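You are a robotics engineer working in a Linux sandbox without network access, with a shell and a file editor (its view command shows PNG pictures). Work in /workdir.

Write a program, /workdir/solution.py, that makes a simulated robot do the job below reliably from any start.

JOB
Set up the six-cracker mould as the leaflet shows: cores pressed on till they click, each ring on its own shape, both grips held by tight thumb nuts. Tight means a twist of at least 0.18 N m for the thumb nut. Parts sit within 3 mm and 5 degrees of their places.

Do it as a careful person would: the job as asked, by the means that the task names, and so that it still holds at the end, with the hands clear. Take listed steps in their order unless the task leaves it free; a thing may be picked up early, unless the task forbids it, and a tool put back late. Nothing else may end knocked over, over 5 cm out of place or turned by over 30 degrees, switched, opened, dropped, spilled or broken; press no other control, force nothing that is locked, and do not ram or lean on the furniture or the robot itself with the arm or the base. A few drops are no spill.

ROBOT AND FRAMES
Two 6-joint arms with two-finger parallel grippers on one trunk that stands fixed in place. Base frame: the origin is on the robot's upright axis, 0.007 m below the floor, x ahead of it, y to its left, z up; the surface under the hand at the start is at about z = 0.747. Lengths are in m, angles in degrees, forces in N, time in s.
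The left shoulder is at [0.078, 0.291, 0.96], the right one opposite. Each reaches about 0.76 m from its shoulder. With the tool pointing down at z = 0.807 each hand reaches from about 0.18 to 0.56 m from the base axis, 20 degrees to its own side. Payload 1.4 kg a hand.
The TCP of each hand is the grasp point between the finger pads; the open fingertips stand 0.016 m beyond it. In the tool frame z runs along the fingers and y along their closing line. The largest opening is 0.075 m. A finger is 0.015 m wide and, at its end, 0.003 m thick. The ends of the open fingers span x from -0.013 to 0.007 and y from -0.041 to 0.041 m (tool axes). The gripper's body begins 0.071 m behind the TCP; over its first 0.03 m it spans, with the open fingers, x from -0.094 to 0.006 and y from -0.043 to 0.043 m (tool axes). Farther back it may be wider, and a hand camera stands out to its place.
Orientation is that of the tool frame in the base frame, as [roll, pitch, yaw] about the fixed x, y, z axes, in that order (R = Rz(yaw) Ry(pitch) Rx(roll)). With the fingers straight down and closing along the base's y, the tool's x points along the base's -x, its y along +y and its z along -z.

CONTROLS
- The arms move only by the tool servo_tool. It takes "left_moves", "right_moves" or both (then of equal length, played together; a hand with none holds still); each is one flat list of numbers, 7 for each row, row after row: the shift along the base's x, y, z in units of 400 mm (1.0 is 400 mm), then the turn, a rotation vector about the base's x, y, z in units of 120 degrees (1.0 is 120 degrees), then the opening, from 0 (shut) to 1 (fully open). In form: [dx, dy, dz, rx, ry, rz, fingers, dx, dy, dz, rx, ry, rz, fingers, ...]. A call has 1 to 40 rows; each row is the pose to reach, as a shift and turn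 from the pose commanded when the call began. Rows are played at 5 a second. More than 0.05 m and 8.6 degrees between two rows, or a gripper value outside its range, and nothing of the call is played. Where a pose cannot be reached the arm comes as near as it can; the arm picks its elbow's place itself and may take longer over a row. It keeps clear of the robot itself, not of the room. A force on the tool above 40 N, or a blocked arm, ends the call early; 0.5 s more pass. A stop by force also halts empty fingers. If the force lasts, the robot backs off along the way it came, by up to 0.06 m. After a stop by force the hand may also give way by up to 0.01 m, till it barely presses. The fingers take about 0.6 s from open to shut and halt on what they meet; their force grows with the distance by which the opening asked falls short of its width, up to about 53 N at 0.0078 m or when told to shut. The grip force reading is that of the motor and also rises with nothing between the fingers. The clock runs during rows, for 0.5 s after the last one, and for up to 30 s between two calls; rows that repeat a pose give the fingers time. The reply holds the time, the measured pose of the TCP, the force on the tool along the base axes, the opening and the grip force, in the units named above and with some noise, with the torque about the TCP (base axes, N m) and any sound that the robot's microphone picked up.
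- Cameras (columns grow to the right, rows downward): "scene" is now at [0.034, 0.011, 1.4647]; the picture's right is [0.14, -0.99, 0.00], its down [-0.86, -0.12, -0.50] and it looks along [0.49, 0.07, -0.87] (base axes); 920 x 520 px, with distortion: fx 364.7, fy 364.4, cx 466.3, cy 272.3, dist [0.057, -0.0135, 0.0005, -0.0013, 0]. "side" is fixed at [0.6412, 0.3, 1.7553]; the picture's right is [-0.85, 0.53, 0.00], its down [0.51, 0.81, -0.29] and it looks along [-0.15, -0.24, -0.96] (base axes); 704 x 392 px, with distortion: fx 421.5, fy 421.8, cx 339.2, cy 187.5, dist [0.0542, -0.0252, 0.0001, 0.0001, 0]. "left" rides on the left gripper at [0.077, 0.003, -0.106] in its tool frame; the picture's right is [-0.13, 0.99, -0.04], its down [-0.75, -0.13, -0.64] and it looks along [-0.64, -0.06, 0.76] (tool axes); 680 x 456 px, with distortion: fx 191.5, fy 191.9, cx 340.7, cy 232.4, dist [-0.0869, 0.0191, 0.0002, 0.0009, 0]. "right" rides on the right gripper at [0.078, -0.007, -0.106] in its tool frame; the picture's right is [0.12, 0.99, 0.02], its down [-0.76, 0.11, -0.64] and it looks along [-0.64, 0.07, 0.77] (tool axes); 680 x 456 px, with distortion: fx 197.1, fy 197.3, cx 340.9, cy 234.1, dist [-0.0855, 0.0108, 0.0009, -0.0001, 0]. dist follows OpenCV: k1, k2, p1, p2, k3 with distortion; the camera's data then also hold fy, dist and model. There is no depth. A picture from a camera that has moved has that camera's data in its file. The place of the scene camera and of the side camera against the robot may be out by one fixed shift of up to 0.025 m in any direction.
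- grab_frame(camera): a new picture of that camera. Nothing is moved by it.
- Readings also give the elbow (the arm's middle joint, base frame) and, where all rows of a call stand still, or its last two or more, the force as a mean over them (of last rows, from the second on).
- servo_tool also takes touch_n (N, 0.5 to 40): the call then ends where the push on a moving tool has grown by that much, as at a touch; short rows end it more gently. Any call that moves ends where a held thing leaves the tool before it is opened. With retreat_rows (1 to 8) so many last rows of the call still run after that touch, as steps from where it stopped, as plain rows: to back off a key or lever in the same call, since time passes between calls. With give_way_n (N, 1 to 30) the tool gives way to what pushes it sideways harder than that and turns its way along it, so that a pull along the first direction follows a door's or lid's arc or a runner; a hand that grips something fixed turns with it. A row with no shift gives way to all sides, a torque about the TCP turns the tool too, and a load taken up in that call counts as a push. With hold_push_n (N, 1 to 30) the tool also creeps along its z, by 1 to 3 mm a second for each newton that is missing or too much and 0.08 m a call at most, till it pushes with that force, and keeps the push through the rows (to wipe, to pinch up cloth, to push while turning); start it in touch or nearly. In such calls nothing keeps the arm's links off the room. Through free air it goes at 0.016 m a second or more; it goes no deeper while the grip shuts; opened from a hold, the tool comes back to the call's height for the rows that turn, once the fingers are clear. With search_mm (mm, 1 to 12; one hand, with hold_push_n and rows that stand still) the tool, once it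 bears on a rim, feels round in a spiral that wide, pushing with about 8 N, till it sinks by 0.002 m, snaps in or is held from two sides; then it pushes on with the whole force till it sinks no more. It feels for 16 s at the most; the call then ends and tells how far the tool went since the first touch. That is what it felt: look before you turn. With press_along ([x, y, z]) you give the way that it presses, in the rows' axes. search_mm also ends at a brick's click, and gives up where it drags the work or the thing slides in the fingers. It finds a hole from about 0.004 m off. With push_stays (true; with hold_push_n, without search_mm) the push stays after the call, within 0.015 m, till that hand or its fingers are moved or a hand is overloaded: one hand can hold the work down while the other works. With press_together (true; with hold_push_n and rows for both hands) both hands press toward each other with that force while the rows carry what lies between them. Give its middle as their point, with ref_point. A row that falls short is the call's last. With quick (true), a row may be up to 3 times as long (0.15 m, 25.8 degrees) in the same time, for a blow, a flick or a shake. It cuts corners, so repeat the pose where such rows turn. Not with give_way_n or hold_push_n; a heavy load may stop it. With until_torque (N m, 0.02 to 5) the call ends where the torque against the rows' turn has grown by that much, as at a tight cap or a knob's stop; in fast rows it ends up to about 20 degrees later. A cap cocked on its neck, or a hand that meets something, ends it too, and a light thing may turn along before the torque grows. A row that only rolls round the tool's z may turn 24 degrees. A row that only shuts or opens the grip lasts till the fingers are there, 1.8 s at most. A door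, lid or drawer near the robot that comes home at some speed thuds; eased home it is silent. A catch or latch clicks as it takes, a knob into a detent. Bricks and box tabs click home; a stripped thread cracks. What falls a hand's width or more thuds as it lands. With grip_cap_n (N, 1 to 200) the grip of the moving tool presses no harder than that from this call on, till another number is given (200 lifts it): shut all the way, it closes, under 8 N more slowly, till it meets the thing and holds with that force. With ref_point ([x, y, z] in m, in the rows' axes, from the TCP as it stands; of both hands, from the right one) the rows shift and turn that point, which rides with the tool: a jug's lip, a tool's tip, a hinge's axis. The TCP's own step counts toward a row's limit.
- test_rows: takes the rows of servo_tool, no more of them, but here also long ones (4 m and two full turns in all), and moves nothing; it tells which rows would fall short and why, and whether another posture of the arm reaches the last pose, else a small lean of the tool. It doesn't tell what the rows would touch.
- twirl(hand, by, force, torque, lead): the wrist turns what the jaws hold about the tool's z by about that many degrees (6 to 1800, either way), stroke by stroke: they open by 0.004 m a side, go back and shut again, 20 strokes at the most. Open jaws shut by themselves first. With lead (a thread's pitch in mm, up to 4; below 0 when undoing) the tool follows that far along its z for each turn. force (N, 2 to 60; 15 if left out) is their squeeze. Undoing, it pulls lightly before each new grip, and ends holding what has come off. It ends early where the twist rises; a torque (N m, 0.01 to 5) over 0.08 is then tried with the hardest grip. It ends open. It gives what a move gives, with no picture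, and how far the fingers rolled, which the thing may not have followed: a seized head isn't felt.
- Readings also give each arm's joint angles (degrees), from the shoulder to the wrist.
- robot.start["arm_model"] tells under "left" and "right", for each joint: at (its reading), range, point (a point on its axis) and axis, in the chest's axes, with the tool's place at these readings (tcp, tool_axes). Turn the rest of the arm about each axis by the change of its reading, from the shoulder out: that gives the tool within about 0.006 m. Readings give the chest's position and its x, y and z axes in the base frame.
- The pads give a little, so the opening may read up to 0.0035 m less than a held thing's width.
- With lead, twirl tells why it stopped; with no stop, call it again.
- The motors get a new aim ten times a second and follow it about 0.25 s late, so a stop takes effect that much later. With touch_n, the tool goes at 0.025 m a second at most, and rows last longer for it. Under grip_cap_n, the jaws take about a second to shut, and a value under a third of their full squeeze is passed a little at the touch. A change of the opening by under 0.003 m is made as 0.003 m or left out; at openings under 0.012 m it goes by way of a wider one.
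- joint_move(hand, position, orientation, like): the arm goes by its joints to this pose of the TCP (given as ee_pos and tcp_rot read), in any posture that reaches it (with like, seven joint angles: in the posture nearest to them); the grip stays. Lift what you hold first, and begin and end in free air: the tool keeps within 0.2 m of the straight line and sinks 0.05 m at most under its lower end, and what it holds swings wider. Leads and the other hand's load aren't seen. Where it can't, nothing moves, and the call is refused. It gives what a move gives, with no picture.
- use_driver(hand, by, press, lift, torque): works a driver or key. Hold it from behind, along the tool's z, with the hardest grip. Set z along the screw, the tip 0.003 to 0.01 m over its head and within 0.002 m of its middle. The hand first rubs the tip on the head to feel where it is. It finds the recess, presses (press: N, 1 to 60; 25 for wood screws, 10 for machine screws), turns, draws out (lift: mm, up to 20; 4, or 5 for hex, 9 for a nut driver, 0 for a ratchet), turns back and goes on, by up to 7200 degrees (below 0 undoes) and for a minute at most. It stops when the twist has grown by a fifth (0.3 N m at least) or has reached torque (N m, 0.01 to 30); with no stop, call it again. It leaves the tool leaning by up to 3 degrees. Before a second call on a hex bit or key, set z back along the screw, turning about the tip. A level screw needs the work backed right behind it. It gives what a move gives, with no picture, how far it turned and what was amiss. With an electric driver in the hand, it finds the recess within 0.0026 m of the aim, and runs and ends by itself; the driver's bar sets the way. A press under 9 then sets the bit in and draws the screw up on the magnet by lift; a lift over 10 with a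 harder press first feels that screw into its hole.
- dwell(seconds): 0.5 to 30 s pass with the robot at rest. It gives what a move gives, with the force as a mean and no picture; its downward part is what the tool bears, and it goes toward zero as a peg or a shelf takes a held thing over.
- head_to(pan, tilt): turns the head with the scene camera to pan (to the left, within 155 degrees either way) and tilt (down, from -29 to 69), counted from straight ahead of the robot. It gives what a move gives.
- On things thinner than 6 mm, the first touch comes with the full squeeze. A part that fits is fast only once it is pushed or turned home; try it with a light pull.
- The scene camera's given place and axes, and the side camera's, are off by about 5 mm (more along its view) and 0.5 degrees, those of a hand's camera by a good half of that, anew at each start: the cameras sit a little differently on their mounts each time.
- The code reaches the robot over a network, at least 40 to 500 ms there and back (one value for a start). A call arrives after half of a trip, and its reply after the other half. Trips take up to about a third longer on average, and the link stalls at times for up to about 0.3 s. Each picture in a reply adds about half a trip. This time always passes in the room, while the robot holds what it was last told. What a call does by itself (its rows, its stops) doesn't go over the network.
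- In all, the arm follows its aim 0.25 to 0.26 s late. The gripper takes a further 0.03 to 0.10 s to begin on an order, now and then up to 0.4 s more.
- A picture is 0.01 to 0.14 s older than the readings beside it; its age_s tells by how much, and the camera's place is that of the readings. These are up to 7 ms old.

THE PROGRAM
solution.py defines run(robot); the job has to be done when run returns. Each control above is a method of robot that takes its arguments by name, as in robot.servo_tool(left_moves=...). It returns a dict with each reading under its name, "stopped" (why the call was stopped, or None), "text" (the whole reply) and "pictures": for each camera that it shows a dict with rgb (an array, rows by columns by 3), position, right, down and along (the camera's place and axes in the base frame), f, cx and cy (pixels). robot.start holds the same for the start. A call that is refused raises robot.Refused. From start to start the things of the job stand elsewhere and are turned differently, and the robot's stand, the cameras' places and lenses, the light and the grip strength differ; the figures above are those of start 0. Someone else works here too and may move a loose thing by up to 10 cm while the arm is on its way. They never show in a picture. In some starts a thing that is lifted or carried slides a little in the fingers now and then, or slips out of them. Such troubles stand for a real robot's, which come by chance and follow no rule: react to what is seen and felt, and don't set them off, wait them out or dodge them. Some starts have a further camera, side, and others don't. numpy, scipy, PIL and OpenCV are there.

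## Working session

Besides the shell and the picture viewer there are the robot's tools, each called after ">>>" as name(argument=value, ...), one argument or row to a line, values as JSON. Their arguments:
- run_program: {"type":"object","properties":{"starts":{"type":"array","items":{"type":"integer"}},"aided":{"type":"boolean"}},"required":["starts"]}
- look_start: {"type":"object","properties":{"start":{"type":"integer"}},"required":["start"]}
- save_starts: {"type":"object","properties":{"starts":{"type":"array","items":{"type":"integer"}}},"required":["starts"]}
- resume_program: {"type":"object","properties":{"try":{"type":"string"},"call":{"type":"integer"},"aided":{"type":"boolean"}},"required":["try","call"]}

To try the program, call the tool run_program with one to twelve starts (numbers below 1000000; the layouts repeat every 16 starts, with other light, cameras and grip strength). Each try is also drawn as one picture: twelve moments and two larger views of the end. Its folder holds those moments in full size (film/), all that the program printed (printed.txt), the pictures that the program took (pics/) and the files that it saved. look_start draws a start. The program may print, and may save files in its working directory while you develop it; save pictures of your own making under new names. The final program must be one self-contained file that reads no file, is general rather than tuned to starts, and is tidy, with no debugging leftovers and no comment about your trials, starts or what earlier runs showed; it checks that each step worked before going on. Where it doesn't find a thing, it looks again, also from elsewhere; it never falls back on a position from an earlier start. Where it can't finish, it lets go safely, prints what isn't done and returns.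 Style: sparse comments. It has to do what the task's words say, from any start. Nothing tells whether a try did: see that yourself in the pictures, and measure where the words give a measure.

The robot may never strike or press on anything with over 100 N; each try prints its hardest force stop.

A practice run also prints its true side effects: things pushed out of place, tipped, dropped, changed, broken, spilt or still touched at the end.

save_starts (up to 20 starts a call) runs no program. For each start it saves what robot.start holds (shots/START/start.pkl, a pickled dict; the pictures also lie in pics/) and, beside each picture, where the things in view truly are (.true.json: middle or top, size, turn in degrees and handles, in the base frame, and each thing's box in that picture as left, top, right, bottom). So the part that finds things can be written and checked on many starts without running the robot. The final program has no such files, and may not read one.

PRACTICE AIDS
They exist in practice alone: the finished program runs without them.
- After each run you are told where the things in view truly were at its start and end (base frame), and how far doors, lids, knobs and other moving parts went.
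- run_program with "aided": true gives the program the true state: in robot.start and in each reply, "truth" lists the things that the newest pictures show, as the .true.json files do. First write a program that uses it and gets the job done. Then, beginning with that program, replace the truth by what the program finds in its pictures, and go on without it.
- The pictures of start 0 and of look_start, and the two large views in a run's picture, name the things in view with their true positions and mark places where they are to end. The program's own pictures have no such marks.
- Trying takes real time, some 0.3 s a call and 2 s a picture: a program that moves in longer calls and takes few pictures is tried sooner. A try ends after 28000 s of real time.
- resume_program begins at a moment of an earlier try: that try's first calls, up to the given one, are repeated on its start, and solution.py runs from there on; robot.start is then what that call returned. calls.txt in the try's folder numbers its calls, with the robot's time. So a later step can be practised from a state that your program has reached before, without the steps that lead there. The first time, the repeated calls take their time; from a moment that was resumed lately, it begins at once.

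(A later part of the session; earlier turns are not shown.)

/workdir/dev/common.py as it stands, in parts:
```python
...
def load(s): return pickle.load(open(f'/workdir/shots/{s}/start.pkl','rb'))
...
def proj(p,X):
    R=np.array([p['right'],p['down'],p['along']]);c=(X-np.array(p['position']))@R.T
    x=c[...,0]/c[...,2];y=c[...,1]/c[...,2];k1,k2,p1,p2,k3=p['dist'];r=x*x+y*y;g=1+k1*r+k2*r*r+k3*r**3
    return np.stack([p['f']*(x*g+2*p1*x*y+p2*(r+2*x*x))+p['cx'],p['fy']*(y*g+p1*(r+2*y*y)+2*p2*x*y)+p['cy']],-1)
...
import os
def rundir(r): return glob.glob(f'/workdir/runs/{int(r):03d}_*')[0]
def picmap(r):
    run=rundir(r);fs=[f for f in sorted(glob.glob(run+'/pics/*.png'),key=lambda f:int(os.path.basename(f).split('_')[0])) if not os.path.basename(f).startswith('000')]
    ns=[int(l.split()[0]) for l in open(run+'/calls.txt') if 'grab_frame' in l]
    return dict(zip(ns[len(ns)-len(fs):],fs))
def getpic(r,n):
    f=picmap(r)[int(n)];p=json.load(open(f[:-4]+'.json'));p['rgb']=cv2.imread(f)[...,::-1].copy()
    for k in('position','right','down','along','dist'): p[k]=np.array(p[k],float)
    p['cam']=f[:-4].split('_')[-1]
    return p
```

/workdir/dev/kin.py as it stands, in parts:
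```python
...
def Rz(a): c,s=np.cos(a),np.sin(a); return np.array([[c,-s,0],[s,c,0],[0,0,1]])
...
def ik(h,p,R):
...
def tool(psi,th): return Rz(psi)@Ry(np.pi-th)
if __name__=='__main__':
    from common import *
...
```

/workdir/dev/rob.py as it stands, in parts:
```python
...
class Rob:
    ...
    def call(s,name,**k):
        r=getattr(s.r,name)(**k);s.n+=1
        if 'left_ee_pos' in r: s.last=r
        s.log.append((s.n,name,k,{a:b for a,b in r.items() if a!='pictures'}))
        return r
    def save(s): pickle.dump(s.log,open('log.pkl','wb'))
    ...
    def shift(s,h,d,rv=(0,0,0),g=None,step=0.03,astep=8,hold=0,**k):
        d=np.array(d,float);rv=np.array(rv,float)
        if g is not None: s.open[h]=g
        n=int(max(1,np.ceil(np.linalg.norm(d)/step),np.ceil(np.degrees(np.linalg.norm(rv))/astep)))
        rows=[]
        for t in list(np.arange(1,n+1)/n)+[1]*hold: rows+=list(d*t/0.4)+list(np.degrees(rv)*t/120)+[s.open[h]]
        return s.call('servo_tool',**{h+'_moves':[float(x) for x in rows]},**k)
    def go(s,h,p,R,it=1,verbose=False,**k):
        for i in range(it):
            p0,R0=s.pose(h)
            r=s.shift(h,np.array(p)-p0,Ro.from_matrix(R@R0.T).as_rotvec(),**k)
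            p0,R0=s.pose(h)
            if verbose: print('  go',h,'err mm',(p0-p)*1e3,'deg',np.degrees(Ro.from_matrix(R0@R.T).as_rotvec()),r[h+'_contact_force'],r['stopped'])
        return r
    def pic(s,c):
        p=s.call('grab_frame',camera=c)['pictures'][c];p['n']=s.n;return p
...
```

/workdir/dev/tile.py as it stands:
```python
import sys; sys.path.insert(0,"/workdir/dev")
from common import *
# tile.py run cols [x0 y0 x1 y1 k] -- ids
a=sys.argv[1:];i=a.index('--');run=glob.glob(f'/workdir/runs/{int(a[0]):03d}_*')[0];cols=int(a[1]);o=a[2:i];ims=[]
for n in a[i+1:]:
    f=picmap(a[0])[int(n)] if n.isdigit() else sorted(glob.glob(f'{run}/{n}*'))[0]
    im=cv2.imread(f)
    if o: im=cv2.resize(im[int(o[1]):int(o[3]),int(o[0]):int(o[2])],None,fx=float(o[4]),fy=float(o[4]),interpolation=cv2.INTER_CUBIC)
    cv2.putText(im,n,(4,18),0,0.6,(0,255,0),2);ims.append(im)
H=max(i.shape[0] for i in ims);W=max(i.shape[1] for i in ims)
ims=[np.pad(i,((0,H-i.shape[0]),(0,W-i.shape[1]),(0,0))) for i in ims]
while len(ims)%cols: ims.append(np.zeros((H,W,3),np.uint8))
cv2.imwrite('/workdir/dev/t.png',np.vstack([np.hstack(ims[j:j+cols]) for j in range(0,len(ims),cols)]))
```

```bash
cd /workdir/dev; python3 - <<'E'
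import re
s=open('common.py').read()
s=s.replace("def rundir(r): return glob.glob(f'/workdir/runs/{int(r):03d}_*')[0]","def rundir(r):\n    a=str(r).split('_');return sorted(glob.glob(f'/workdir/runs/{int(a[0]):03d}_start'+(a[1] if len(a)>1 else '*')))[0]")
open('common.py','w').write(s)
s=open('tile.py').read()
s=s.replace("run=glob.glob(f'/workdir/runs/{int(a[0]):03d}_*')[0]","run=rundir(a[0])")
open('tile.py','w').write(s)
E
python3 -c "import matplotlib; print(matplotlib.__version__)"
cat > j1.py <<'E'
from common import *
from kin import *
np.set_printoptions(precision=2)
rec=pickle.load(open(rundir('6_0')+'/rec.pkl','rb'))
prev=None
for n,h,k,qc,qm,F,T,po in rec:
    if h!='left' or n>66: continue
    q2=ik(h,*po)
    if n<13 or n in(13,14,15,16,17,18,19,20,22,23,26,32,33) or n>33: print(n,k,'dcmd',np.degrees(qc-prev) if prev is not None else '','err',np.degrees(qm-qc),F)
    prev=qc
E
python3 j1.py
```

```text
1 jm dcmd  err [-0.3  -0.46  0.12 -0.06 -0.2   0.1 ] [-9.6, 1.2, -3.3]
3 mv dcmd [0.3 0.3 0.3 0.3 0.3 0.3] err [-0.2  -0.46 -0.48  0.04 -0.2  -0.2 ] [-2.5, 0.5, 0.2]
4 mv dcmd [0.3 0.3 0.3 0.3 0.3 0.3] err [-0.3  -0.56 -0.38 -0.06 -0.4  -0.4 ] [1.8, 0.4, 1.6]
5 mv dcmd [0.3 0.3 0.3 0.3 0.3 0.3] err [-0.2  -0.56 -0.38 -0.16 -0.2  -0.2 ] [-5.1, 0.5, -0.5]
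6 mv dcmd [0.3 0.3 0.3 0.3 0.3 0.3] err [-0.3  -0.26 -0.58  0.44 -0.5  -0.4 ] [2.8, -0.2, 0.3]
7 mv dcmd [0.3 0.3 0.3 0.3 0.3 0.3] err [-0.1  -0.46 -0.28  0.14 -0.3  -0.1 ] [-4.1, 1.0, 0.1]
8 mv dcmd [0.3 0.3 0.3 0.3 0.3 0.3] err [-0.3  -0.76  0.02 -0.16 -0.7  -0.4 ] [3.0, 0.3, 1.0]
9 mv dcmd [0.3 0.3 0.3 0.3 0.3 0.3] err [-0.2  -0.86 -0.08 -0.16 -0.2  -0.1 ] [0.9, 1.0, 1.4]
10 mv dcmd [0.3 0.3 0.3 0.3 0.3 0.3] err [-0.2  -1.06  0.82 -0.66 -0.5  -0.3 ] [0.1, 0.8, 0.7]
11 mv dcmd [0.3 0.3 0.3 0.3 0.3 0.3] err [-0.2  -0.76  0.42 -0.36 -0.2  -0.2 ] [4.6, 0.4, 1.1]
12 mv dcmd [0.3 0.3 0.3 0.3 0.3 0.3] err [-0.3  -0.46  0.02 -0.06 -0.4  -0.4 ] [1.1, 1.3, 0.6]
13 mv dcmd [-0.3 -0.3 -0.3 -0.3 -0.3 -0.3] err [-0.1  -0.16  0.22 -0.16 -0.2  -0.2 ] [-3.3, 0.8, -0.9]
14 mv dcmd [-0.3 -0.3 -0.3 -0.3 -0.3 -0.3] err [ 0.1   0.04 -0.08  0.44  0.1   0.2 ] [4.2, -0.2, 0.3]
15 mv dcmd [-0.3 -0.3 -0.3 -0.3 -0.3 -0.3] err [ 0.3   0.44 -0.28  0.54  0.2   0.4 ] [-3.7, -0.5, -1.8]
16 mv dcmd [-0.3 -0.3 -0.3 -0.3 -0.3 -0.3] err [0.3  0.64 0.12 0.04 0.4  0.6 ] [3.0, -1.2, -0.4]
17 mv dcmd [-0.3 -0.3 -0.3 -0.3 -0.3 -0.3] err [0.2  0.64 0.12 0.04 0.3  0.  ] [3.3, -0.3, 0.7]
18 mv dcmd [-0.3 -0.3 -0.3 -0.3 -0.3 -0.3] err [0.3  0.84 0.22 0.44 0.6  0.3 ] [6.3, -1.1, -0.6]
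19 mv dcmd [-0.3 -0.3 -0.3 -0.3 -0.3 -0.3] err [0.3  0.84 0.22 0.24 0.5  0.5 ] [0.6, -0.7, -1.5]
20 mv dcmd [-0.3 -0.3 -0.3 -0.3 -0.3 -0.3] err [0.3  0.84 0.02 0.44 0.4  0.2 ] [1.7, -0.2, -0.8]
22 mv dcmd [-0.3 -0.3 -0.3 -0.3 -0.3 -0.3] err [0.2  0.64 0.52 0.24 0.2  0.2 ] [10.1, -0.6, -0.1]
23 mv dcmd [0.3 0.3 0.3 0.3 0.3 0.3] err [ 0.1   0.14  0.52 -0.36  0.1  -0.1 ] [1.5, 0.7, 0.7]
26 mv dcmd [0.3 0.3 0.3 0.3 0.3 0.3] err [-0.2  -0.66  0.42 -0.46 -0.4  -0.4 ] [2.4, 0.5, 1.2]
32 mv dcmd [0.3 0.3 0.3 0.3 0.3 0.3] err [-0.3  -0.76 -0.28 -0.36 -0.4  -0.1 ] [0.1, -0.4, 1.4]
33 mv dcmd [0. 0. 0. 0. 0. 0.] err [-0.3  -0.76 -0.28 -0.36 -0.4  -0.1 ] [0.5, 1.0, 0.6]
34 mv dcmd [ 0.5   0.25  0.25 -0.5  -0.5  -0.5 ] err [-0.   -0.61 -0.33  0.14  0.1   0.4 ] [-0.3, 0.7, 1.6]
35 mv dcmd [1.  0.5 0.5 1.  1.  1. ] err [-0.1  -0.61 -0.13 -0.16 -0.1  -0.2 ] [-1.7, 0.6, 0.6]
36 mv dcmd [ 0.5   0.25  0.25 -0.5  -0.5   0.5 ] err [-0.3  -0.76 -0.38  0.34  0.   -0.2 ] [-1.2, 0.8, 0.5]
37 mv dcmd [-1.  -0.5 -0.5  1.   1.   1. ] err [ 0.4  -0.26  0.52 -0.06 -0.2  -0.2 ] [-7.4, 0.4, -2.1]
38 mv dcmd [-2.  1.  1.  2.  2.  2.] err [ 0.3  -0.96  0.22 -0.56 -0.3  -0.2 ] [-0.8, 0.2, 2.1]
39 mv dcmd [-0.5  -0.25 -0.25 -0.5   0.5   0.5 ] err [ 0.3  -0.61  0.47 -0.06 -0.5  -0.2 ] [-9.0, 0.4, -0.8]
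40 mv dcmd [ 1.   0.5  0.5 -1.   1.  -1. ] err [-0.2  -1.01  0.07  0.04 -0.5   0.3 ] [0.3, 0.0, 1.6]
41 mv dcmd [-4.  2. -2.  4. -4. -4.] err [ 0.2  -0.41  0.17 -0.16  0.2   0.2 ] [-2.3, -0.6, 0.2]
42 mv dcmd [ 4. -2.  2.  4.  4. -4.] err [-0.2   1.19 -0.53  0.34 -0.2   0.2 ] [3.2, 0.3, -1.3]
43 mv dcmd [ 4.  2.  2. -4.  4.  4.] err [-0.2  -0.51 -0.13  0.24 -0.4  -0.2 ] [-5.1, 0.5, 0.5]
44 mv dcmd [ 1.   0.5  0.5  1.  -1.  -1. ] err [-0.2  -0.61  0.47 -0.56  0.2   0.1 ] [-3.7, 0.9, 2.0]
45 mv dcmd [-4.  2.  2.  4. -4. -4.] err [ 0.1  -0.71 -0.43 -0.16  0.4   0.3 ] [0.5, 0.5, 1.1]
46 mv dcmd [-4. -2. -2.  4.  4.  4.] err [ 0.1   0.89  0.77 -0.56 -0.2  -0.6 ] [-0.9, -0.4, -2.0]
47 mv dcmd [ 0.5   0.25  0.25 -0.5  -0.5   0.5 ] err [-0.2   0.54 -0.18  0.24 -0.1  -0.2 ] [-1.0, 0.6, -0.9]
48 mv dcmd [-1.   0.5 -0.5  1.  -1.  -1. ] err [ 0.3   0.04  0.32 -0.36  0.3   0.1 ] [-4.2, -0.3, -0.7]
49 mv dcmd [-2.  1.  1. -2. -2.  2.] err [ 0.1  -0.66 -0.58  0.44  0.3  -0.5 ] [-0.8, 0.7, 1.4]
51 mv dcmd [ 29.36  -9.81  15.13 -30.74 -11.87 -18.14] err [-0.06  0.05 -0.11  0.48  0.37  0.44] [-3.3, 2.2, 0.8]
53 mv dcmd [ -3.26  22.11 -39.39   0.98 -12.1   -8.47] err [ 0.2  -0.96  0.58 -0.7   0.47  0.21] [-7.7, 1.8, -0.3]
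55 mv dcmd [ 2.99 -7.72 13.74 -6.28 11.55 15.63] err [-0.19  0.86 -0.26  0.18 -0.68 -0.42] [6.4, -2.4, 0.0]
57 mv dcmd [-5.09 -6.81  8.44  7.52  7.77 13.04] err [ 0.1   0.57  0.   -0.54 -0.25 -0.26] [4.5, -1.9, -1.1]
59 mv dcmd [ 12.84 -18.95  39.84 -33.25  12.46  13.55] err [-0.04  0.83 -0.64  0.81 -0.4  -0.2 ] [3.9, -2.6, 0.0]
61 mv dcmd [ -8.35  12.63 -24.71  31.61 -18.55 -30.19] err [ 0.11 -0.6   0.17 -0.1   0.14  0.08] [-5.3, 2.6, 0.6]
63 mv dcmd [ -6.92   0.72  -1.05 -22.37  -8.12  -2.01] err [ 0.13 -0.82  0.62  0.37  0.26  0.09] [-7.7, 2.9, -0.4]
65 mv dcmd [ 10.73   5.38 -20.83  41.87   2.75 -18.92] err [-0.1  -1.49  1.85 -0.9  -0.39  0.12] [-6.2, 2.3, -0.6]Traceback (most recent call last):
  File "<string>", line 1, in <module>
    import matplotlib; print(matplotlib.__version__)
    ^^^^^^^^^^^^^^^^^
ModuleNotFoundError: No module named 'matplotlib'
```

```bash
cd /workdir; python3 - <<'E'
import sys;sys.path.insert(0,'dev')
from common import *
a=getpic(4,24)['rgb'][20:260,150:490];b=getpic(4,7)['rgb'][90:270,230:570]
cv2.imwrite('dev/t.png',cv2.resize(np.vstack([a,b])[...,::-1],None,fx=3.5,fy=3.5,interpolation=cv2.INTER_NEAREST))
E
```

```text
(no output)
```

View /workdir/dev/t.png

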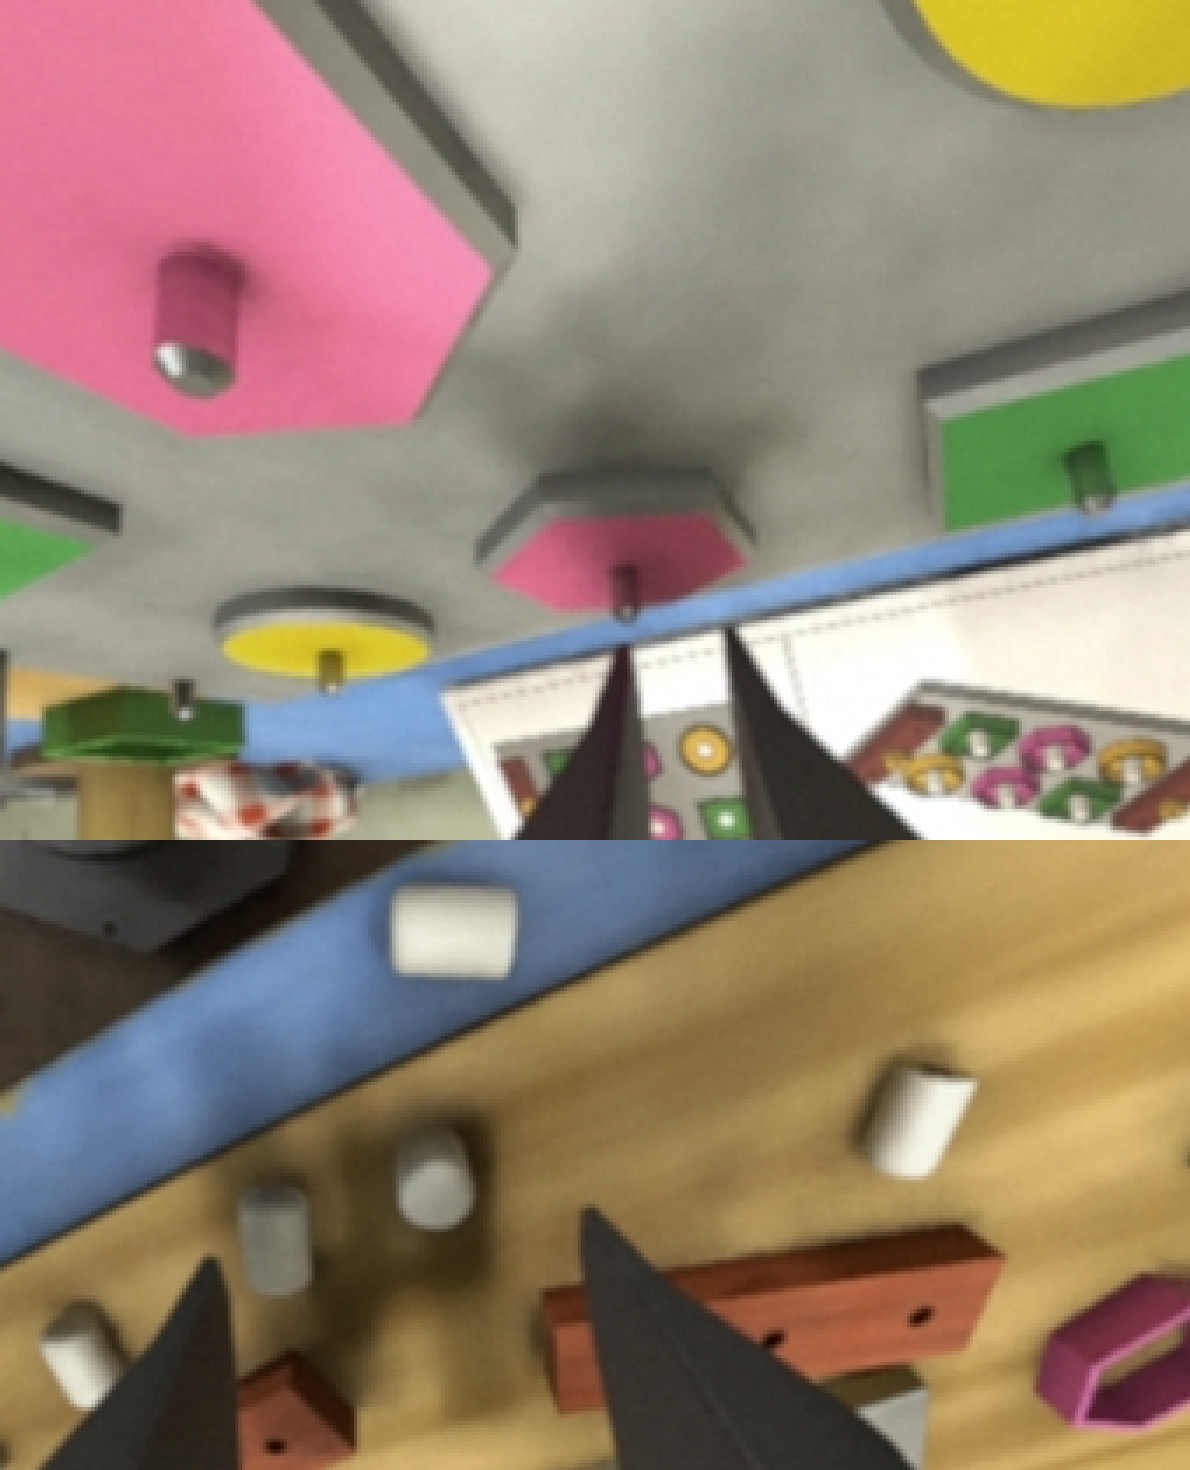

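```bash
cd /workdir/dev; cat > cal0.py <<'E'
from common import *
from kin import *
from scipy.optimize import least_squares
def sig(rgb):
    f=rgb.astype(np.float32);r,g,b=f[...,0],f[...,1],f[...,2]
    return {'g':g-(r+b)/2,'p':r-g+0.3*(b-g),'y':(r+g)/2-b}
def outline(kind,size,n=48):
    t=(np.arange(n)+.5)/n*2*np.pi
    if kind=='y':
        N=np.stack([np.cos(t),np.sin(t)],1);return N*size/2,N
    m=4 if kind=='g' else 6;a0=0 if m==4 else np.pi/6
    k=np.arange(n)//(n//m);s=((np.arange(n)%(n//m)+.5)/(n//m)*2-1)*.85
    a=a0+k*2*np.pi/m;N=np.stack([np.cos(a),np.sin(a)],1);T=np.stack([-N[:,1],N[:,0]],1)
    return (N+T*(s*np.tan(np.pi/m))[:,None])*size/2,N
PADS=[(1,1,'g'),(1,0,'p'),(1,-1,'y'),(-1,1,'y'),(-1,0,'p'),(-1,-1,'g')]
def model(G):
    X=[];N=[];C=[]
    for i,j,c in PADS:
        o,n=outline(c,G[2+'gpy'.index(c)]);X.append(np.c_[o+[i*G[0],j*G[1]],np.zeros(len(o))]);N.append(np.c_[n,np.zeros(len(o))]);C+=[c]*len(o)
    return np.vstack(X),np.vstack(N),np.array(C)
def pj(p,T,X):
    c=(X-T[1])@T[0];x=c[:,0]/c[:,2];y=c[:,1]/c[:,2];k1,k2,p1,p2,k3=p['dist'];r=x*x+y*y;g=1+k1*r+k2*r*r
    uv=np.stack([p['f']*(x*g+2*p1*x*y+p2*(r+2*x*x))+p['cx'],p['fy']*(y*g+p1*(r+2*y*y)+2*p2*x*y)+p['cy']],-1)
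    return uv,(c[:,2]>0.01)&(r<6)
def samp(S,uv): return cv2.remap(S,uv[...,0].astype(np.float32),uv[...,1].astype(np.float32),cv2.INTER_LINEAR,borderValue=np.nan)
def upd(T,d): return (T[0]@Ro.from_rotvec(d[:3]).as_matrix(),T[1]+T[0]@d[3:6])
def measure(p,S,T,G,L):
    X,N,C=model(G);uv,ok=pj(p,T,X);t=pj(p,T,X+1e-4*np.cross([0,0,1],N))[0]-uv;n=np.stack([t[:,1],-t[:,0]],1);n/=np.linalg.norm(n,axis=1)[:,None]
    n*=np.sign(((pj(p,T,X+1e-4*N)[0]-uv)*n).sum(1))[:,None]
    s=np.arange(-L-3,L+3.01,.5);P=uv[:,None]+s[None,:,None]*n[:,None];V=np.zeros(P.shape[:2],np.float32)
    for c in 'gpy': V[C==c]=samp(S[c],P[C==c])
    lum=samp(S['l'],P)
    D=np.nan_to_num(V[:,:-2]-V[:,2:]);D[:,:4]=0;D[:,-4:]=0;i=(D*(1-.3*(s[1:-1]/L)**2)).argmax(1).clip(5,len(s)-8);r=np.arange(len(i))
    W=np.stack([D[r,i+k] for k in range(-3,4)],1).clip(0);W=(W-.3*W.max(1,keepdims=True)).clip(0);off=s[i+1]+.5*(W*np.arange(-3,4)).sum(1)/(W.sum(1)+1e-6)
    a=V[r,i+1-5];b=V[r,i+1+5];ok&=(a>25)&(b<.45*a)&(lum[r,i+6]>.3*lum[r,i-4])
    return uv+off[:,None]*n,n,ok
def fit(p,T,G):
    S=sig(p['rgb']);S['l']=p['rgb'].mean(2).astype(np.float32)
    X,N,C=model(G);X2=X-0.004*N;X3=X+0.004*N;best=(-1e9,)
    F={c:np.clip(S[c]/(S['l']+20),0,{'g':.25,'p':.35,'y':.9}[c])/{'g':.25,'p':.35,'y':.9}[c] for c in 'gpy'}
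    for a in np.radians(np.arange(-8,8.1,1)):
      for b in np.radians(np.arange(-8,8.1,1)):
        T2=upd(T,np.array([a,b,0,0,0,0]));u,ok=pj(p,T2,X2);u3,_=pj(p,T2,X3)
        sc=sum(np.nansum((samp(F[c],u[None])-samp(F[c],u3[None]))[0][ok&(C==c)]) for c in 'gpy')
        if sc>best[0]: best=(sc,T2)
    T=best[1]
    for L in (10,8,6,4,3,2):
        m,n,ok=measure(p,S,T,G,L)
        f=lambda d:((pj(p,upd(T,d),X[ok])[0]-m[ok])*n[ok]).sum(1)
        r=least_squares(f,np.zeros(6),loss='cauchy',f_scale=L/4,x_scale=[1,1,1,.1,.1,.1]);T=upd(T,r.x)
    return T,(m,n,ok),r.fun
def camT(p): return np.array([p['right'],p['down'],p['along']]).T,np.array(p['position'])
def orth(R):
    u,s,v=np.linalg.svd(R);return u@v
if __name__=='__main__':
    Rp=Rz(np.radians(-13));tp=np.array([.546,.018,.769]);G=np.array([.038,.072,.041,.043,.045])
    out=[]
    for run in('6_0','6_16'):
        for n in picmap(run):
            p=getpic(run,n);R,t=camT(p);out.append([run,n,p,(Rp.T@orth(R),Rp.T@(t-tp))])
    for it in range(3):
        M=[]
        for o in out:
            T,m,res=fit(o[2],o[3],G);o[3]=T;M.append((m,res))
        good=[i for i in range(len(out)) if M[i][0][2].sum()>130 and np.median(abs(M[i][1]))<1][::2]
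        def f(x):
            g=np.r_[x[0],.072,x[1:4]];X=model(g)[0]
            return np.concatenate([((pj(out[i][2],upd(out[i][3],x[4+6*k:10+6*k]),X[M[i][0][2]])[0]-M[i][0][0][M[i][0][2]])*M[i][0][1][M[i][0][2]]).sum(1) for k,i in enumerate(good)])
        r=least_squares(f,np.r_[G[0],G[2:],np.zeros(6*len(good))],loss='cauchy',f_scale=.5,x_scale='jac',max_nfev=8);G=np.r_[r.x[0],.072,r.x[1:4]]
        print(len(good),G*1e3,np.median(abs(r.fun)))
    print([(o[1],int(m[0][2].sum()),round(float(np.median(abs(m[1]))),2)) for o,m in zip(out,M)])
    pickle.dump((G,[(o[0],o[1],o[3],m[0][2].sum(),np.median(abs(m[1]))) for o,m in zip(out,M)]),open('cal0.pkl','wb'))
E
time python3 cal0.py
```

```text
28 [37.62   72.     38.7179 40.6738 42.3037] 0.18862990885617087
32 [37.1691 72.     37.8121 39.8897 41.3315] 0.11658858103039985
32 [36.9579 72.     37.591  39.7092 41.117 ] 0.06850998800751051
[(52, 233, 0.07), (54, 213, 0.11), (56, 238, 0.11), (58, 288, 0.1), (60, 283, 0.08), (62, 242, 0.08), (64, 267, 0.11), (66, 286, 0.08), (68, 155, 0.08), (70, 280, 0.08), (72, 279, 0.06), (74, 273, 0.08), (76, 176, 0.07), (78, 211, 0.12), (80, 280, 0.06), (82, 269, 0.1), (85, 212, 0.08), (87, 278, 0.07), (89, 248, 0.08), (91, 243, 0.06), (93, 288, 0.07), (95, 286, 0.09), (97, 269, 0.08), (99, 281, 0.06), (101, 283, 0.07), (103, 260, 0.07), (105, 286, 0.07), (107, 286, 0.06), (109, 238, 0.08), (111, 288, 0.06), (113, 260, 0.08), (115, 288, 0.07), (52, 225, 0.07), (54, 189, 0.12), (56, 219, 0.14), (58, 288, 0.11), (60, 277, 0.1), (62, 243, 0.08), (64, 240, 0.1), (66, 287, 0.1), (68, 140, 0.08), (70, 268, 0.1), (72, 275, 0.08), (74, 272, 0.08), (76, 140, 0.05), (78, 186, 0.12), (80, 288, 0.07), (82, 269, 0.12), (85, 192, 0.04), (87, 285, 0.06), (89, 249, 0.06), (91, 180, 0.06), (93, 245, 0.08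), (95, 287, 0.09), (97, 270, 0.05), (99, 257, 0.08), (101, 285, 0.07), (103, 236, 0.08), (105, 287, 0.08), (107, 284, 0.08), (109, 238, 0.07), (111, 281, 0.06), (113, 233, 0.08), (115, 285, 0.07)]
real	0m19.751s
user	0m22.226s
sys	0m0.376s
```

```bash
cd /workdir/dev; cat > cal1.py <<'E'
from cal0 import *
np.set_printoptions(precision=2)
G,C=pickle.load(open('cal0.pkl','rb'))
def frames(h,q):
    s=SG[h];p=np.array([0.06,-0.3*s,0.96]);A=[];P=[]
    A.append(s*np.array([0,0,1.]));P.append(p);R=Rz(s*q[0])
    p=p+R@[0.02,0,0];A.append(R[:,1]);P.append(p);R=R@Ry(q[1]);p=p+R@[0,0,0.264];A.append(R[:,1]);P.append(p);R=R@Ry(q[2]);p=p+R@[-0.06,0,0.245];A.append(R[:,1]);P.append(p)
    R=R@Ry(q[3]);p=p+R@[0,0,0.074];A.append(s*R[:,0]);P.append(p);R=R@Rx(s*q[4]);A.append(s*R[:,2]);P.append(p)
    return np.array(A),np.array(P)
def data(run):
    log={l[0]:l for l in pickle.load(open(rundir(run)+'/log.pkl','rb'))};rec={(r[0],r[1]):r for r in pickle.load(open(rundir(run)+'/rec.pkl','rb'))}
    D=[]
    for r,n,T,cnt,res in C:
        if r!=run: continue
        p=getpic(run,n);h=p['cam'];rr=rec[(n-1,h)];R,t=camT(p)
        D.append(dict(h=h,T=T,cam=(orth(R),t),tool=rr[7],q=ik(h,*rr[7]),qc=rr[3],n=n))
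    return D
if __name__=='__main__':
  for run in('6_0','6_16'):
    D=data(run)
    def true(x,d):
        Rp=Rz(x[0]);return Rp@d['T'][0],Rp@d['T'][1]*x[4]+x[1:4]
    def tooltrue(x,d):
        Rt,tt=true(x,d);p,R=d['tool'];Rc,tc=d['cam'];M=Rt@Rc.T
        return tt+M@(p-tc),M@R
    r=least_squares(lambda x:np.concatenate([tooltrue(x,d)[0]-d['tool'][0] for d in D]),[-.22,.546,.018,.769,1]);x=r.x
    print(run,np.degrees(x[0]),x[1:]*1e3)
    for d in D[::2]:
        p,R=tooltrue(x,d);print(d['h'][0],d['n'],'q',np.degrees(d['q']).round(),'dp',(p-d['tool'][0])*1e3,'rot tool',np.degrees(Ro.from_matrix(d['tool'][1].T@R).as_rotvec()),'dq',np.degrees(ik(d['h'],p,R)-d['q']).round(1))
E
python3 cal1.py
```

```text
6_0 -10.612094281532274 [532.96  29.05 788.37 996.29]
l 52 q [ 26.  44.  77.  42.  -4. -15.] dp [ 1.55 -0.34 -0.64] rot tool [ 0.1   1.66 -2.15] dq [-0.1  2.1 -3.7  3.3  0.3  1.9]
l 56 q [26. 60. 51. 36. -6. -8.] dp [-0.34  4.08 -2.42] rot tool [-0.01  2.   -1.69] dq [-0.4  2.2 -4.4  4.2  0.1  1.1]
l 60 q [34. 34. 99. 11. 14. 18.] dp [ 5.69  3.71 -2.6 ] rot tool [-0.89  1.98 -0.85] dq [-0.9  1.9 -3.5  3.7 -0.3  0.7]
l 64 q [ 19.  45.  75.  20. -12. -14.] dp [-2.88 -1.98 -0.73] rot tool [-0.14  1.7  -1.58] dq [ 0.4  0.8 -2.1  2.9  0.8  1.6]
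l 68 q [35. 57. 52. 31.  7.  9.] dp [ 4.46  8.71 -4.37] rot tool [-0.63  1.89 -0.98] dq [-1.   2.2 -4.   3.7 -0.3  0.4]
l 72 q [ 28.  34. 102.   9.  -7. -10.] dp [ 2.32 -1.85 -1.05] rot tool [-0.05  1.91 -1.56] dq [ 0.1  1.7 -3.5  3.7  0.4  1.4]
l 76 q [ 24.  57.  44.  43. -22. -29.] dp [-2.55  0.1  -2.76] rot tool [ 0.32  1.7  -1.87] dq [ 0.2  2.1 -4.2  3.8  0.6  1.4]
l 80 q [29. 51. 54. 64.  7. 29.] dp [ 2.75  3.95 -3.11] rot tool [-0.72  1.67 -1.81] dq [-0.8  2.6 -4.1  3.2 -0.3  1.2]
r 85 q [ 34.  58.  43.  56. -27. -47.] dp [ 2.11 -7.82 -2.25] rot tool [ 0.15  5.09 -0.26] dq [  0.5   5.5 -11.5   9.4   4.   -1.3]
r 89 q [ 21.  50.  70.  35. -21. -37.] dp [-0.88  1.88  1.12] rot tool [ 0.8   4.46 -0.85] dq [ 1.5  2.5 -6.   6.3  3.9 -0.5]
r 93 q [31. 65. 37. 61. 19. 48.] dp [-3.4  -1.48  5.14] rot tool [ 3.22 -1.86 -2.05] dq [ 1.2  2.3 -5.6  4.9  3.9 -0.3]
r 97 q [ 28.  52.  58.  62.  -8. -47.] dp [ 2.93 -0.5   7.67] rot tool [ 1.    4.92 -1.51] dq [ 1.4  4.1 -9.   7.4  4.4 -0.4]
r 101 q [ 26.  49.  73.  25. -13. -19.] dp [-0.43 -2.6   0.8 ] rot tool [ 2.07  3.72 -0.93] dq [ 0.9  1.7 -4.5  5.5  3.7 -0.7]
r 105 q [ 25.  50.  70.  28. -16. -25.] dp [-1.75  0.58  0.96] rot tool [ 1.51  3.95 -1.  ] dq [ 1.3  1.9 -5.   5.8  3.7 -0.6]
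r 109 q [ 25.  40.  80.  37. -12. -25.] dp [ 1.4  -0.17  2.98] rot tool [ 1.89  4.04 -1.33] dq [ 1.3  2.4 -5.6  5.8  3.9 -0.6]
r 113 q [ 36.  48.  68.  27.  -9. -11.] dp [-0.1  -6.27 -1.2 ] rot tool [ 2.56  3.29 -1.22] dq [ 0.6  1.4 -3.5  4.8  3.5 -1.1]
6_16 -12.202236058702706 [ 534.11   26.18  785.72 1015.72]
l 52 q [ 26.  45.  77.  41.  -4. -15.] dp [0.71 1.09 5.45] rot tool [ 0.68  1.43 -0.26] dq [-0.3  1.2 -3.5  4.  -0.4 -0.1]
l 56 q [26. 59. 52. 36. -6. -8.] dp [-1.65  2.92  2.5 ] rot tool [1.07 1.78 0.04] dq [-0.4  1.6 -4.4  4.7 -1.  -0.6]
l 60 q [ 34.  33. 100.  10.  14.  19.] dp [1.46 3.97 2.  ] rot tool [0.24 1.79 0.73] dq [-0.8  0.4 -2.1  3.2 -1.3 -1. ]
l 64 q [ 19.  45.  75.  20. -12. -13.] dp [-3.27 -1.37  3.89] rot tool [ 1.1   1.58 -0.02] dq [ 0.1  0.5 -2.7  4.  -0.7 -0.3]
l 68 q [35. 57. 53. 31.  7.  9.] dp [-0.65  6.22  0.03] rot tool [0.45 1.57 0.6 ] dq [-0.7  0.4 -1.5  2.5 -1.1 -1. ]
l 72 q [ 28.  34. 102.   9.  -7. -10.] dp [-0.3   0.99  3.61] rot tool [1.07 1.66 0.1 ] dq [-0.4  0.5 -2.6  4.  -0.9 -0.7]
l 76 q [ 24.  57.  44.  44. -22. -29.] dp [-3.62  0.68  3.2 ] rot tool [ 1.41  1.57 -0.29] dq [-0.   2.5 -6.4  6.  -0.5 -0.6]
l 80 q [29. 52. 52. 64.  6. 29.] dp [1.59 2.85 3.76] rot tool [-0.2  1.5  0.1] dq [-0.6  2.2 -5.   4.1 -0.6 -0.5]
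r 85 q [ 34.  58.  43.  56. -27. -47.] dp [ 0.26 -4.11 -7.53] rot tool [1.24 5.05 1.27] dq [ 1.   3.7 -6.7  5.4  4.9  1.1]
r 89 q [ 21.  49.  70.  36. -21. -37.] dp [-2.12  2.52 -4.18] rot tool [1.94 4.35 0.61] dq [ 1.8  1.9 -3.6  3.6  4.9  1.5]
r 93 q [31. 65. 38. 60. 19. 48.] dp [ 2.27 -4.56  0.25] rot tool [ 4.26 -2.08 -0.57] dq [  0.8   5.8 -11.4   7.8   4.6   1. ]
r 97 q [ 28.  52.  58.  62.  -8. -47.] dp [-1.67 -0.66  0.35] rot tool [1.57 4.82 0.07] dq [ 1.6  2.4 -4.2  3.8  4.8  1.5]
r 101 q [ 26.  49.  72.  26. -13. -19.] dp [ 0.68 -1.32 -5.18] rot tool [3.29 3.7  0.47] dq [ 1.3  2.3 -4.1  4.1  5.   1.1]
r 105 q [ 25.  50.  69.  29. -16. -26.] dp [-1.02  1.9  -4.58] rot tool [2.7  3.95 0.36] dq [ 1.6  2.2 -4.2  4.2  4.9  1.2]
r 109 q [ 25.  41.  80.  37. -11. -25.] dp [-0.74  1.   -3.56] rot tool [2.89 3.95 0.2 ] dq [ 1.7  2.2 -3.6  3.6  4.9  1.4]
r 113 q [ 36.  48.  67.  28.  -8. -11.] dp [ 3.18 -3.51 -6.45] rot tool [3.84 3.24 0.12] dq [ 0.9  2.6 -4.4  4.2  4.9  0.6]
```

```bash
cd /workdir/dev; cat > cal2.py <<'E'
from cal1 import *
def grav(h,q):
    A,P=frames(h,q);p,R=fk(h,q)
    M=[(1.0,(P[1]+P[2])/2,1),(1.0,(P[2]+P[3])/2,2),(0.4,P[3]*.3+P[4]*.7,3),(0.8,p+R@[-0.035,0,-0.10],5)]
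    return np.array([sum(np.dot(A[j],np.cross(c-P[j],[0,0,-9.81*m])) for m,c,k in M if j<=k) for j in range(6)])
for run in('6_0','6_16'):
    D=data(run)
    for d in D:
        d['g']=grav(d['h'],d['q']);d['dir']=np.clip((d['qc']-d['q'])/np.radians(.1),-1,1)
        p,R=d['tool'];d['m']=(R.T@d['cam'][0],R.T@(d['cam'][1]-p))
    for name,use in(('off',[1,0,0,0,0]),('off+grav',[1,1,0,0,0]),('off+grav+lash',[1,1,1,0,0]),('+gain',[1,1,1,1,0]),('off+gain',[1,0,0,1,0])):
        def res(x,show=False):
            out=[]
            for d in D:
                y=x[5+36*(d['h']=='right'):][:36].reshape(6,6)
                q=d['q']+y[0]+use[1]*y[1]*d['g']+use[2]*y[2]*d['dir']+use[3]*y[3]*(d['q']-np.radians([25,45,70,35,0,0]))
                p,R=fk(d['h'],q);m=upd(d['m'],y[5]);Rc,tc=R@m[0],p+R@m[1]
                Rp=Rz(x[0]);Rt,tt=Rp@d['T'][0],Rp@d['T'][1]*x[4]+x[1:4]
                e=Ro.from_matrix(Rt@Rc.T).as_rotvec();out.append(np.r_[(tt+np.cross(e,p-tc)-tc)*1e3,np.degrees(e)*4])
            out=np.array(out)
            if show: return out
            pr=np.array([[.05]*6,[.005,.003,.003,.02,.02,.02],[.01]*6,[.03]*6,[1]*6,[.005]*3+[.003]*3])
            return np.r_[out.ravel(),(x[5:].reshape(2,6,6)/pr).ravel()*.5]
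        r=least_squares(res,np.r_[-.22,.546,.018,.769,1,np.zeros(72)],x_scale='jac');x=r.x;o=res(x,True)
        print(run,name,'plate',round(np.degrees(x[0]),2),x[1:5]*1e3,'rms mm',o[:,:3].std(0),'deg',o[:,3:].std(0)/4)
        if name in('off','off+grav+lash'):
          for k in range(2):
            y=x[5+36*k:][:36].reshape(6,6);print('    off',np.degrees(y[0]),'mount',np.degrees(y[5,:3]),y[5,3:]*1e3)
            if use[1]: print('    grav deg/Nm',np.degrees(y[1]),'lash',np.degrees(y[2]))
print(D[0]['g'],D[5]['g'])
E
time python3 cal2.py
```

```text
6_0 off plate -11.74 [ 529.28   25.2   779.44 1053.21] rms mm [0.61 0.98 0.91] deg [0.1  0.13 0.19]
    off [-0.05 -0.51  0.81  1.36 -0.39  0.5 ] mount [0.25 0.03 0.04] [-0.31 -1.67  1.88]
    off [ 0.97  0.06 -0.16  2.24  4.45  0.29] mount [0.25 0.26 0.25] [-1.41 -0.46 -8.78]
6_0 off+grav plate -11.77 [ 528.66   25.28  781.17 1051.24] rms mm [0.61 0.99 0.85] deg [0.09 0.09 0.19]
6_0 off+grav+lash plate -11.86 [ 529.45   25.35  780.68 1042.81] rms mm [0.3  0.4  0.71] deg [0.1  0.08 0.16]
    off [-0.04 -0.94  1.07  1.39 -0.31  0.43] mount [ 0.25 -0.04 -0.02] [-0.25 -2.53  2.43]
    grav deg/Nm [ 0.    0.07 -0.2   0.69  0.14  0.  ] lash [-0.15 -0.06 -0.03 -0.02 -0.09 -0.09]
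    off [ 1.05  0.09 -0.61  2.45  4.44  0.46] mount [0.17 0.18 0.19] [-1.37 -0.24 -7.96]
    grav deg/Nm [-0.    0.03 -0.02  0.23  0.21 -0.02] lash [-0.16 -0.02  0.01 -0.02 -0.08 -0.02]
6_0 +gain plate -11.79 [ 528.92   26.15  780.95 1043.42] rms mm [0.3  0.4  0.67] deg [0.1  0.07 0.16]
6_0 off+gain plate -11.86 [ 529.71   24.46  785.53 1038.89] rms mm [0.56 0.94 0.75] deg [0.09 0.1  0.18]
6_16 off plate -11.72 [ 529.53   25.22  780.32 1054.23] rms mm [0.64 0.98 1.  ] deg [0.12 0.15 0.19]
    off [-0.09 -0.68  0.83  1.42 -0.46  0.13] mount [ 0.14 -0.   -0.01] [-0.06  2.61 -2.62]
    off [ 0.98  0.19 -0.47  2.52  4.51  0.4 ] mount [0.08 0.04 0.03] [ 1.08 -2.38 -0.19]
6_16 off+grav plate -11.75 [ 528.68   25.13  782.86 1051.71] rms mm [0.66 0.98 0.93] deg [0.1  0.12 0.19]
6_16 off+grav+lash plate -11.93 [ 529.27   25.07  782.21 1042.85] rms mm [0.31 0.38 0.82] deg [0.11 0.1  0.16]
    off [-0.03 -1.35  1.14  1.51 -0.4  -0.  ] mount [ 0.08 -0.08 -0.08] [-0.05  1.78 -1.55]
    grav deg/Nm [ 0.    0.08 -0.2   0.78  0.29 -0.  ] lash [-0.12 -0.04  0.01  0.02 -0.07 -0.03]
    off [ 1.1  -0.13 -1.13  2.82  4.52  0.67] mount [-0.01 -0.03 -0.06] [ 1.1  -2.71  0.76]
    grav deg/Nm [ 0.    0.04  0.04  0.26  0.29 -0.  ] lash [-0.17 -0.04  0.   -0.04 -0.06 -0.01]
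6_16 +gain plate -12.0 [ 529.29   24.19  782.13 1042.43] rms mm [0.32 0.38 0.8 ] deg [0.1  0.1  0.15]
6_16 off+gain plate -11.9 [ 529.6    23.62  786.66 1039.11] rms mm [0.6  0.92 0.85] deg [0.1  0.12 0.18]
[0.   9.21 4.3  0.31 0.02 0.  ] [0.   9.26 4.37 0.35 0.02 0.  ]
real	0m13.577s
user	0m17.865s
sys	0m0.060s
```

```bash
cd /workdir
cat > solution.py <<'E'
import sys; sys.path.insert(0,'/workdir/dev')
from rob import *
def run(robot):
    b=Rob(robot);rad=np.radians
    b.go('right',[0.25,-0.40,0.98],tool(0,0))
    h='left'
    b.go(h,[0.45,0.10,0.82],tool(rad(-30),0),it=2)
    for g in (1,0.6,0.25,0):
        b.shift(h,[0,0,0],g=g,hold=3);b.pic(h)
    b.go(h,[0.40,0.06,0.93],tool(0,0),it=2,g=1)
    b.go('right',[0.36,-0.12,0.92],tool(rad(90),rad(45)),it=2);b.pic('right');b.pic('scene')
    b.go('right',[0.36,-0.04,0.89],tool(rad(90),rad(50)),it=2);b.pic('right')
    b.go(h,[0.40,0.06,0.93],tool(rad(-90),0),it=2,g=0.25);b.pic('right');b.pic('scene')
    b.go('right',[0.3,-0.3,0.92],tool(0,0),it=1)
    b.go(h,[0.35,0.3,0.9],tool(0,0),it=2,g=1)
    b.go(h,[0.39,0.27,0.81],tool(0,rad(15)),it=2,g=1);b.pic(h)
    b.go(h,[0.36,0.27,0.81],tool(0,rad(35)),it=2,g=1);b.pic(h)
    b.go(h,[0.44,0.26,0.81],tool(rad(46),rad(30)),it=2,g=1);b.pic(h)
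    b.go(h,[0.52,0.32,0.81],tool(rad(0),rad(15)),it=2,g=1);b.pic(h)
    b.go(h,[0.35,0.3,0.9],tool(0,0),it=1,g=1)
    h='right'
    for ps,p in((74,[0.325,0.02,0.80]),(83,[0.325,-0.05,0.80])):
        b.go(h,np.array(p)+[0,0,0.03],tool(rad(ps),rad(20)),it=1);b.go(h,p,tool(rad(ps),rad(30)),it=2);b.pic(h)
    b.save()
E
```

```text
(no output)
```

>>> run_program(
  starts=[0],
  aided=true,
)

```text
start 0: the program ran to its end; ended at 54 s after 48 calls; force stops 0; side effects: none; picture: runs/007_start0/film.png
truly, at the start (base frame, m): round ring middle [0.702, 0.274, 0.761], turned -53.0 degrees; six-sided ring middle [0.529, 0.263, 0.765], turned -44.0 degrees; square ring middle [0.452, 0.314, 0.765], turned -28.0 degrees; round ring middle [0.447, -0.223, 0.765], turned -37.0 degrees; six-sided ring middle [0.354, -0.178, 0.765], turned 37.0 degrees; square ring middle [0.57, -0.22, 0.765], turned -106.0 degrees; wooden grip middle [0.429, 0.158, 0.765], turned 63.0 degrees; wooden grip middle [0.37, -0.025, 0.765], turned 86.0 degrees; mould core middle [0.393, 0.211, 0.764], turned 46.0 degrees; mould core middle [0.292, 0.14, 0.755], turned -129.0 degrees; mould core middle [0.332, 0.107, 0.768], turned 144.0 degrees; mould core middle [0.322, 0.064, 0.764], turned 60.0 degrees; mould core middle [0.316, -0.01, 0.764], turned 74.0 degrees; mould core middle [0.319, -0.083, 0.764], turned -97.0 degrees; thumb nut middle [0.322, 0.266, 0.754], turned -180.0 degrees; thumb nut middle [0.277, -0.143, 0.763], turned 152.0 degrees
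truly, at the end (base frame, m): round ring middle [0.702, 0.274, 0.761], turned -53.0 degrees; six-sided ring middle [0.529, 0.263, 0.765], turned -44.0 degrees; square ring middle [0.452, 0.314, 0.765], turned -28.0 degrees; round ring middle [0.447, -0.223, 0.765], turned -37.0 degrees; six-sided ring middle [0.354, -0.178, 0.765], turned 37.0 degrees; square ring middle [0.57, -0.22, 0.765], turned -106.0 degrees; wooden grip middle [0.429, 0.158, 0.765], turned 63.0 degrees; wooden grip middle [0.37, -0.025, 0.765], turned 86.0 degrees; mould core middle [0.394, 0.212, 0.764], turned 53.0 degrees; mould core middle [0.292, 0.14, 0.755], turned -129.0 degrees; mould core middle [0.332, 0.107, 0.768], turned 144.0 degrees; mould core middle [0.323, 0.065, 0.764], turned 51.0 degrees; mould core middle [0.317, -0.008, 0.764], turned 61.0 degrees; mould core middle [0.319, -0.085, 0.764], turned -82.0 degrees; thumb nut middle [0.322, 0.266, 0.754], turned -180.0 degrees; thumb nut middle [0.277, -0.143, 0.763], turned 152.0 degrees
```

```bash
cd /workdir; grep grab runs/007*/calls.txt | cut -d' ' -f1 | tr '\n' ' '; python3 dev/tile.py 7 2 -- 16 20 23 29 32 35 43 47
```

```text
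5 7 9 11 16 17 20 23 24 30 33 36 39 44 48 Traceback (most recent call last):
  File "/workdir/dev/tile.py", line 6, in <module>
    f=picmap(a[0])[int(n)] if n.isdigit() else sorted(glob.glob(f'{run}/{n}*'))[0]
      ~~~~~~~~~~~~^^^^^^^^
KeyError: 29
```

```bash
cd /workdir; python3 dev/tile.py 7 2 -- 16 20 23 30 33 36 44 48
```

```text
(no output)
```

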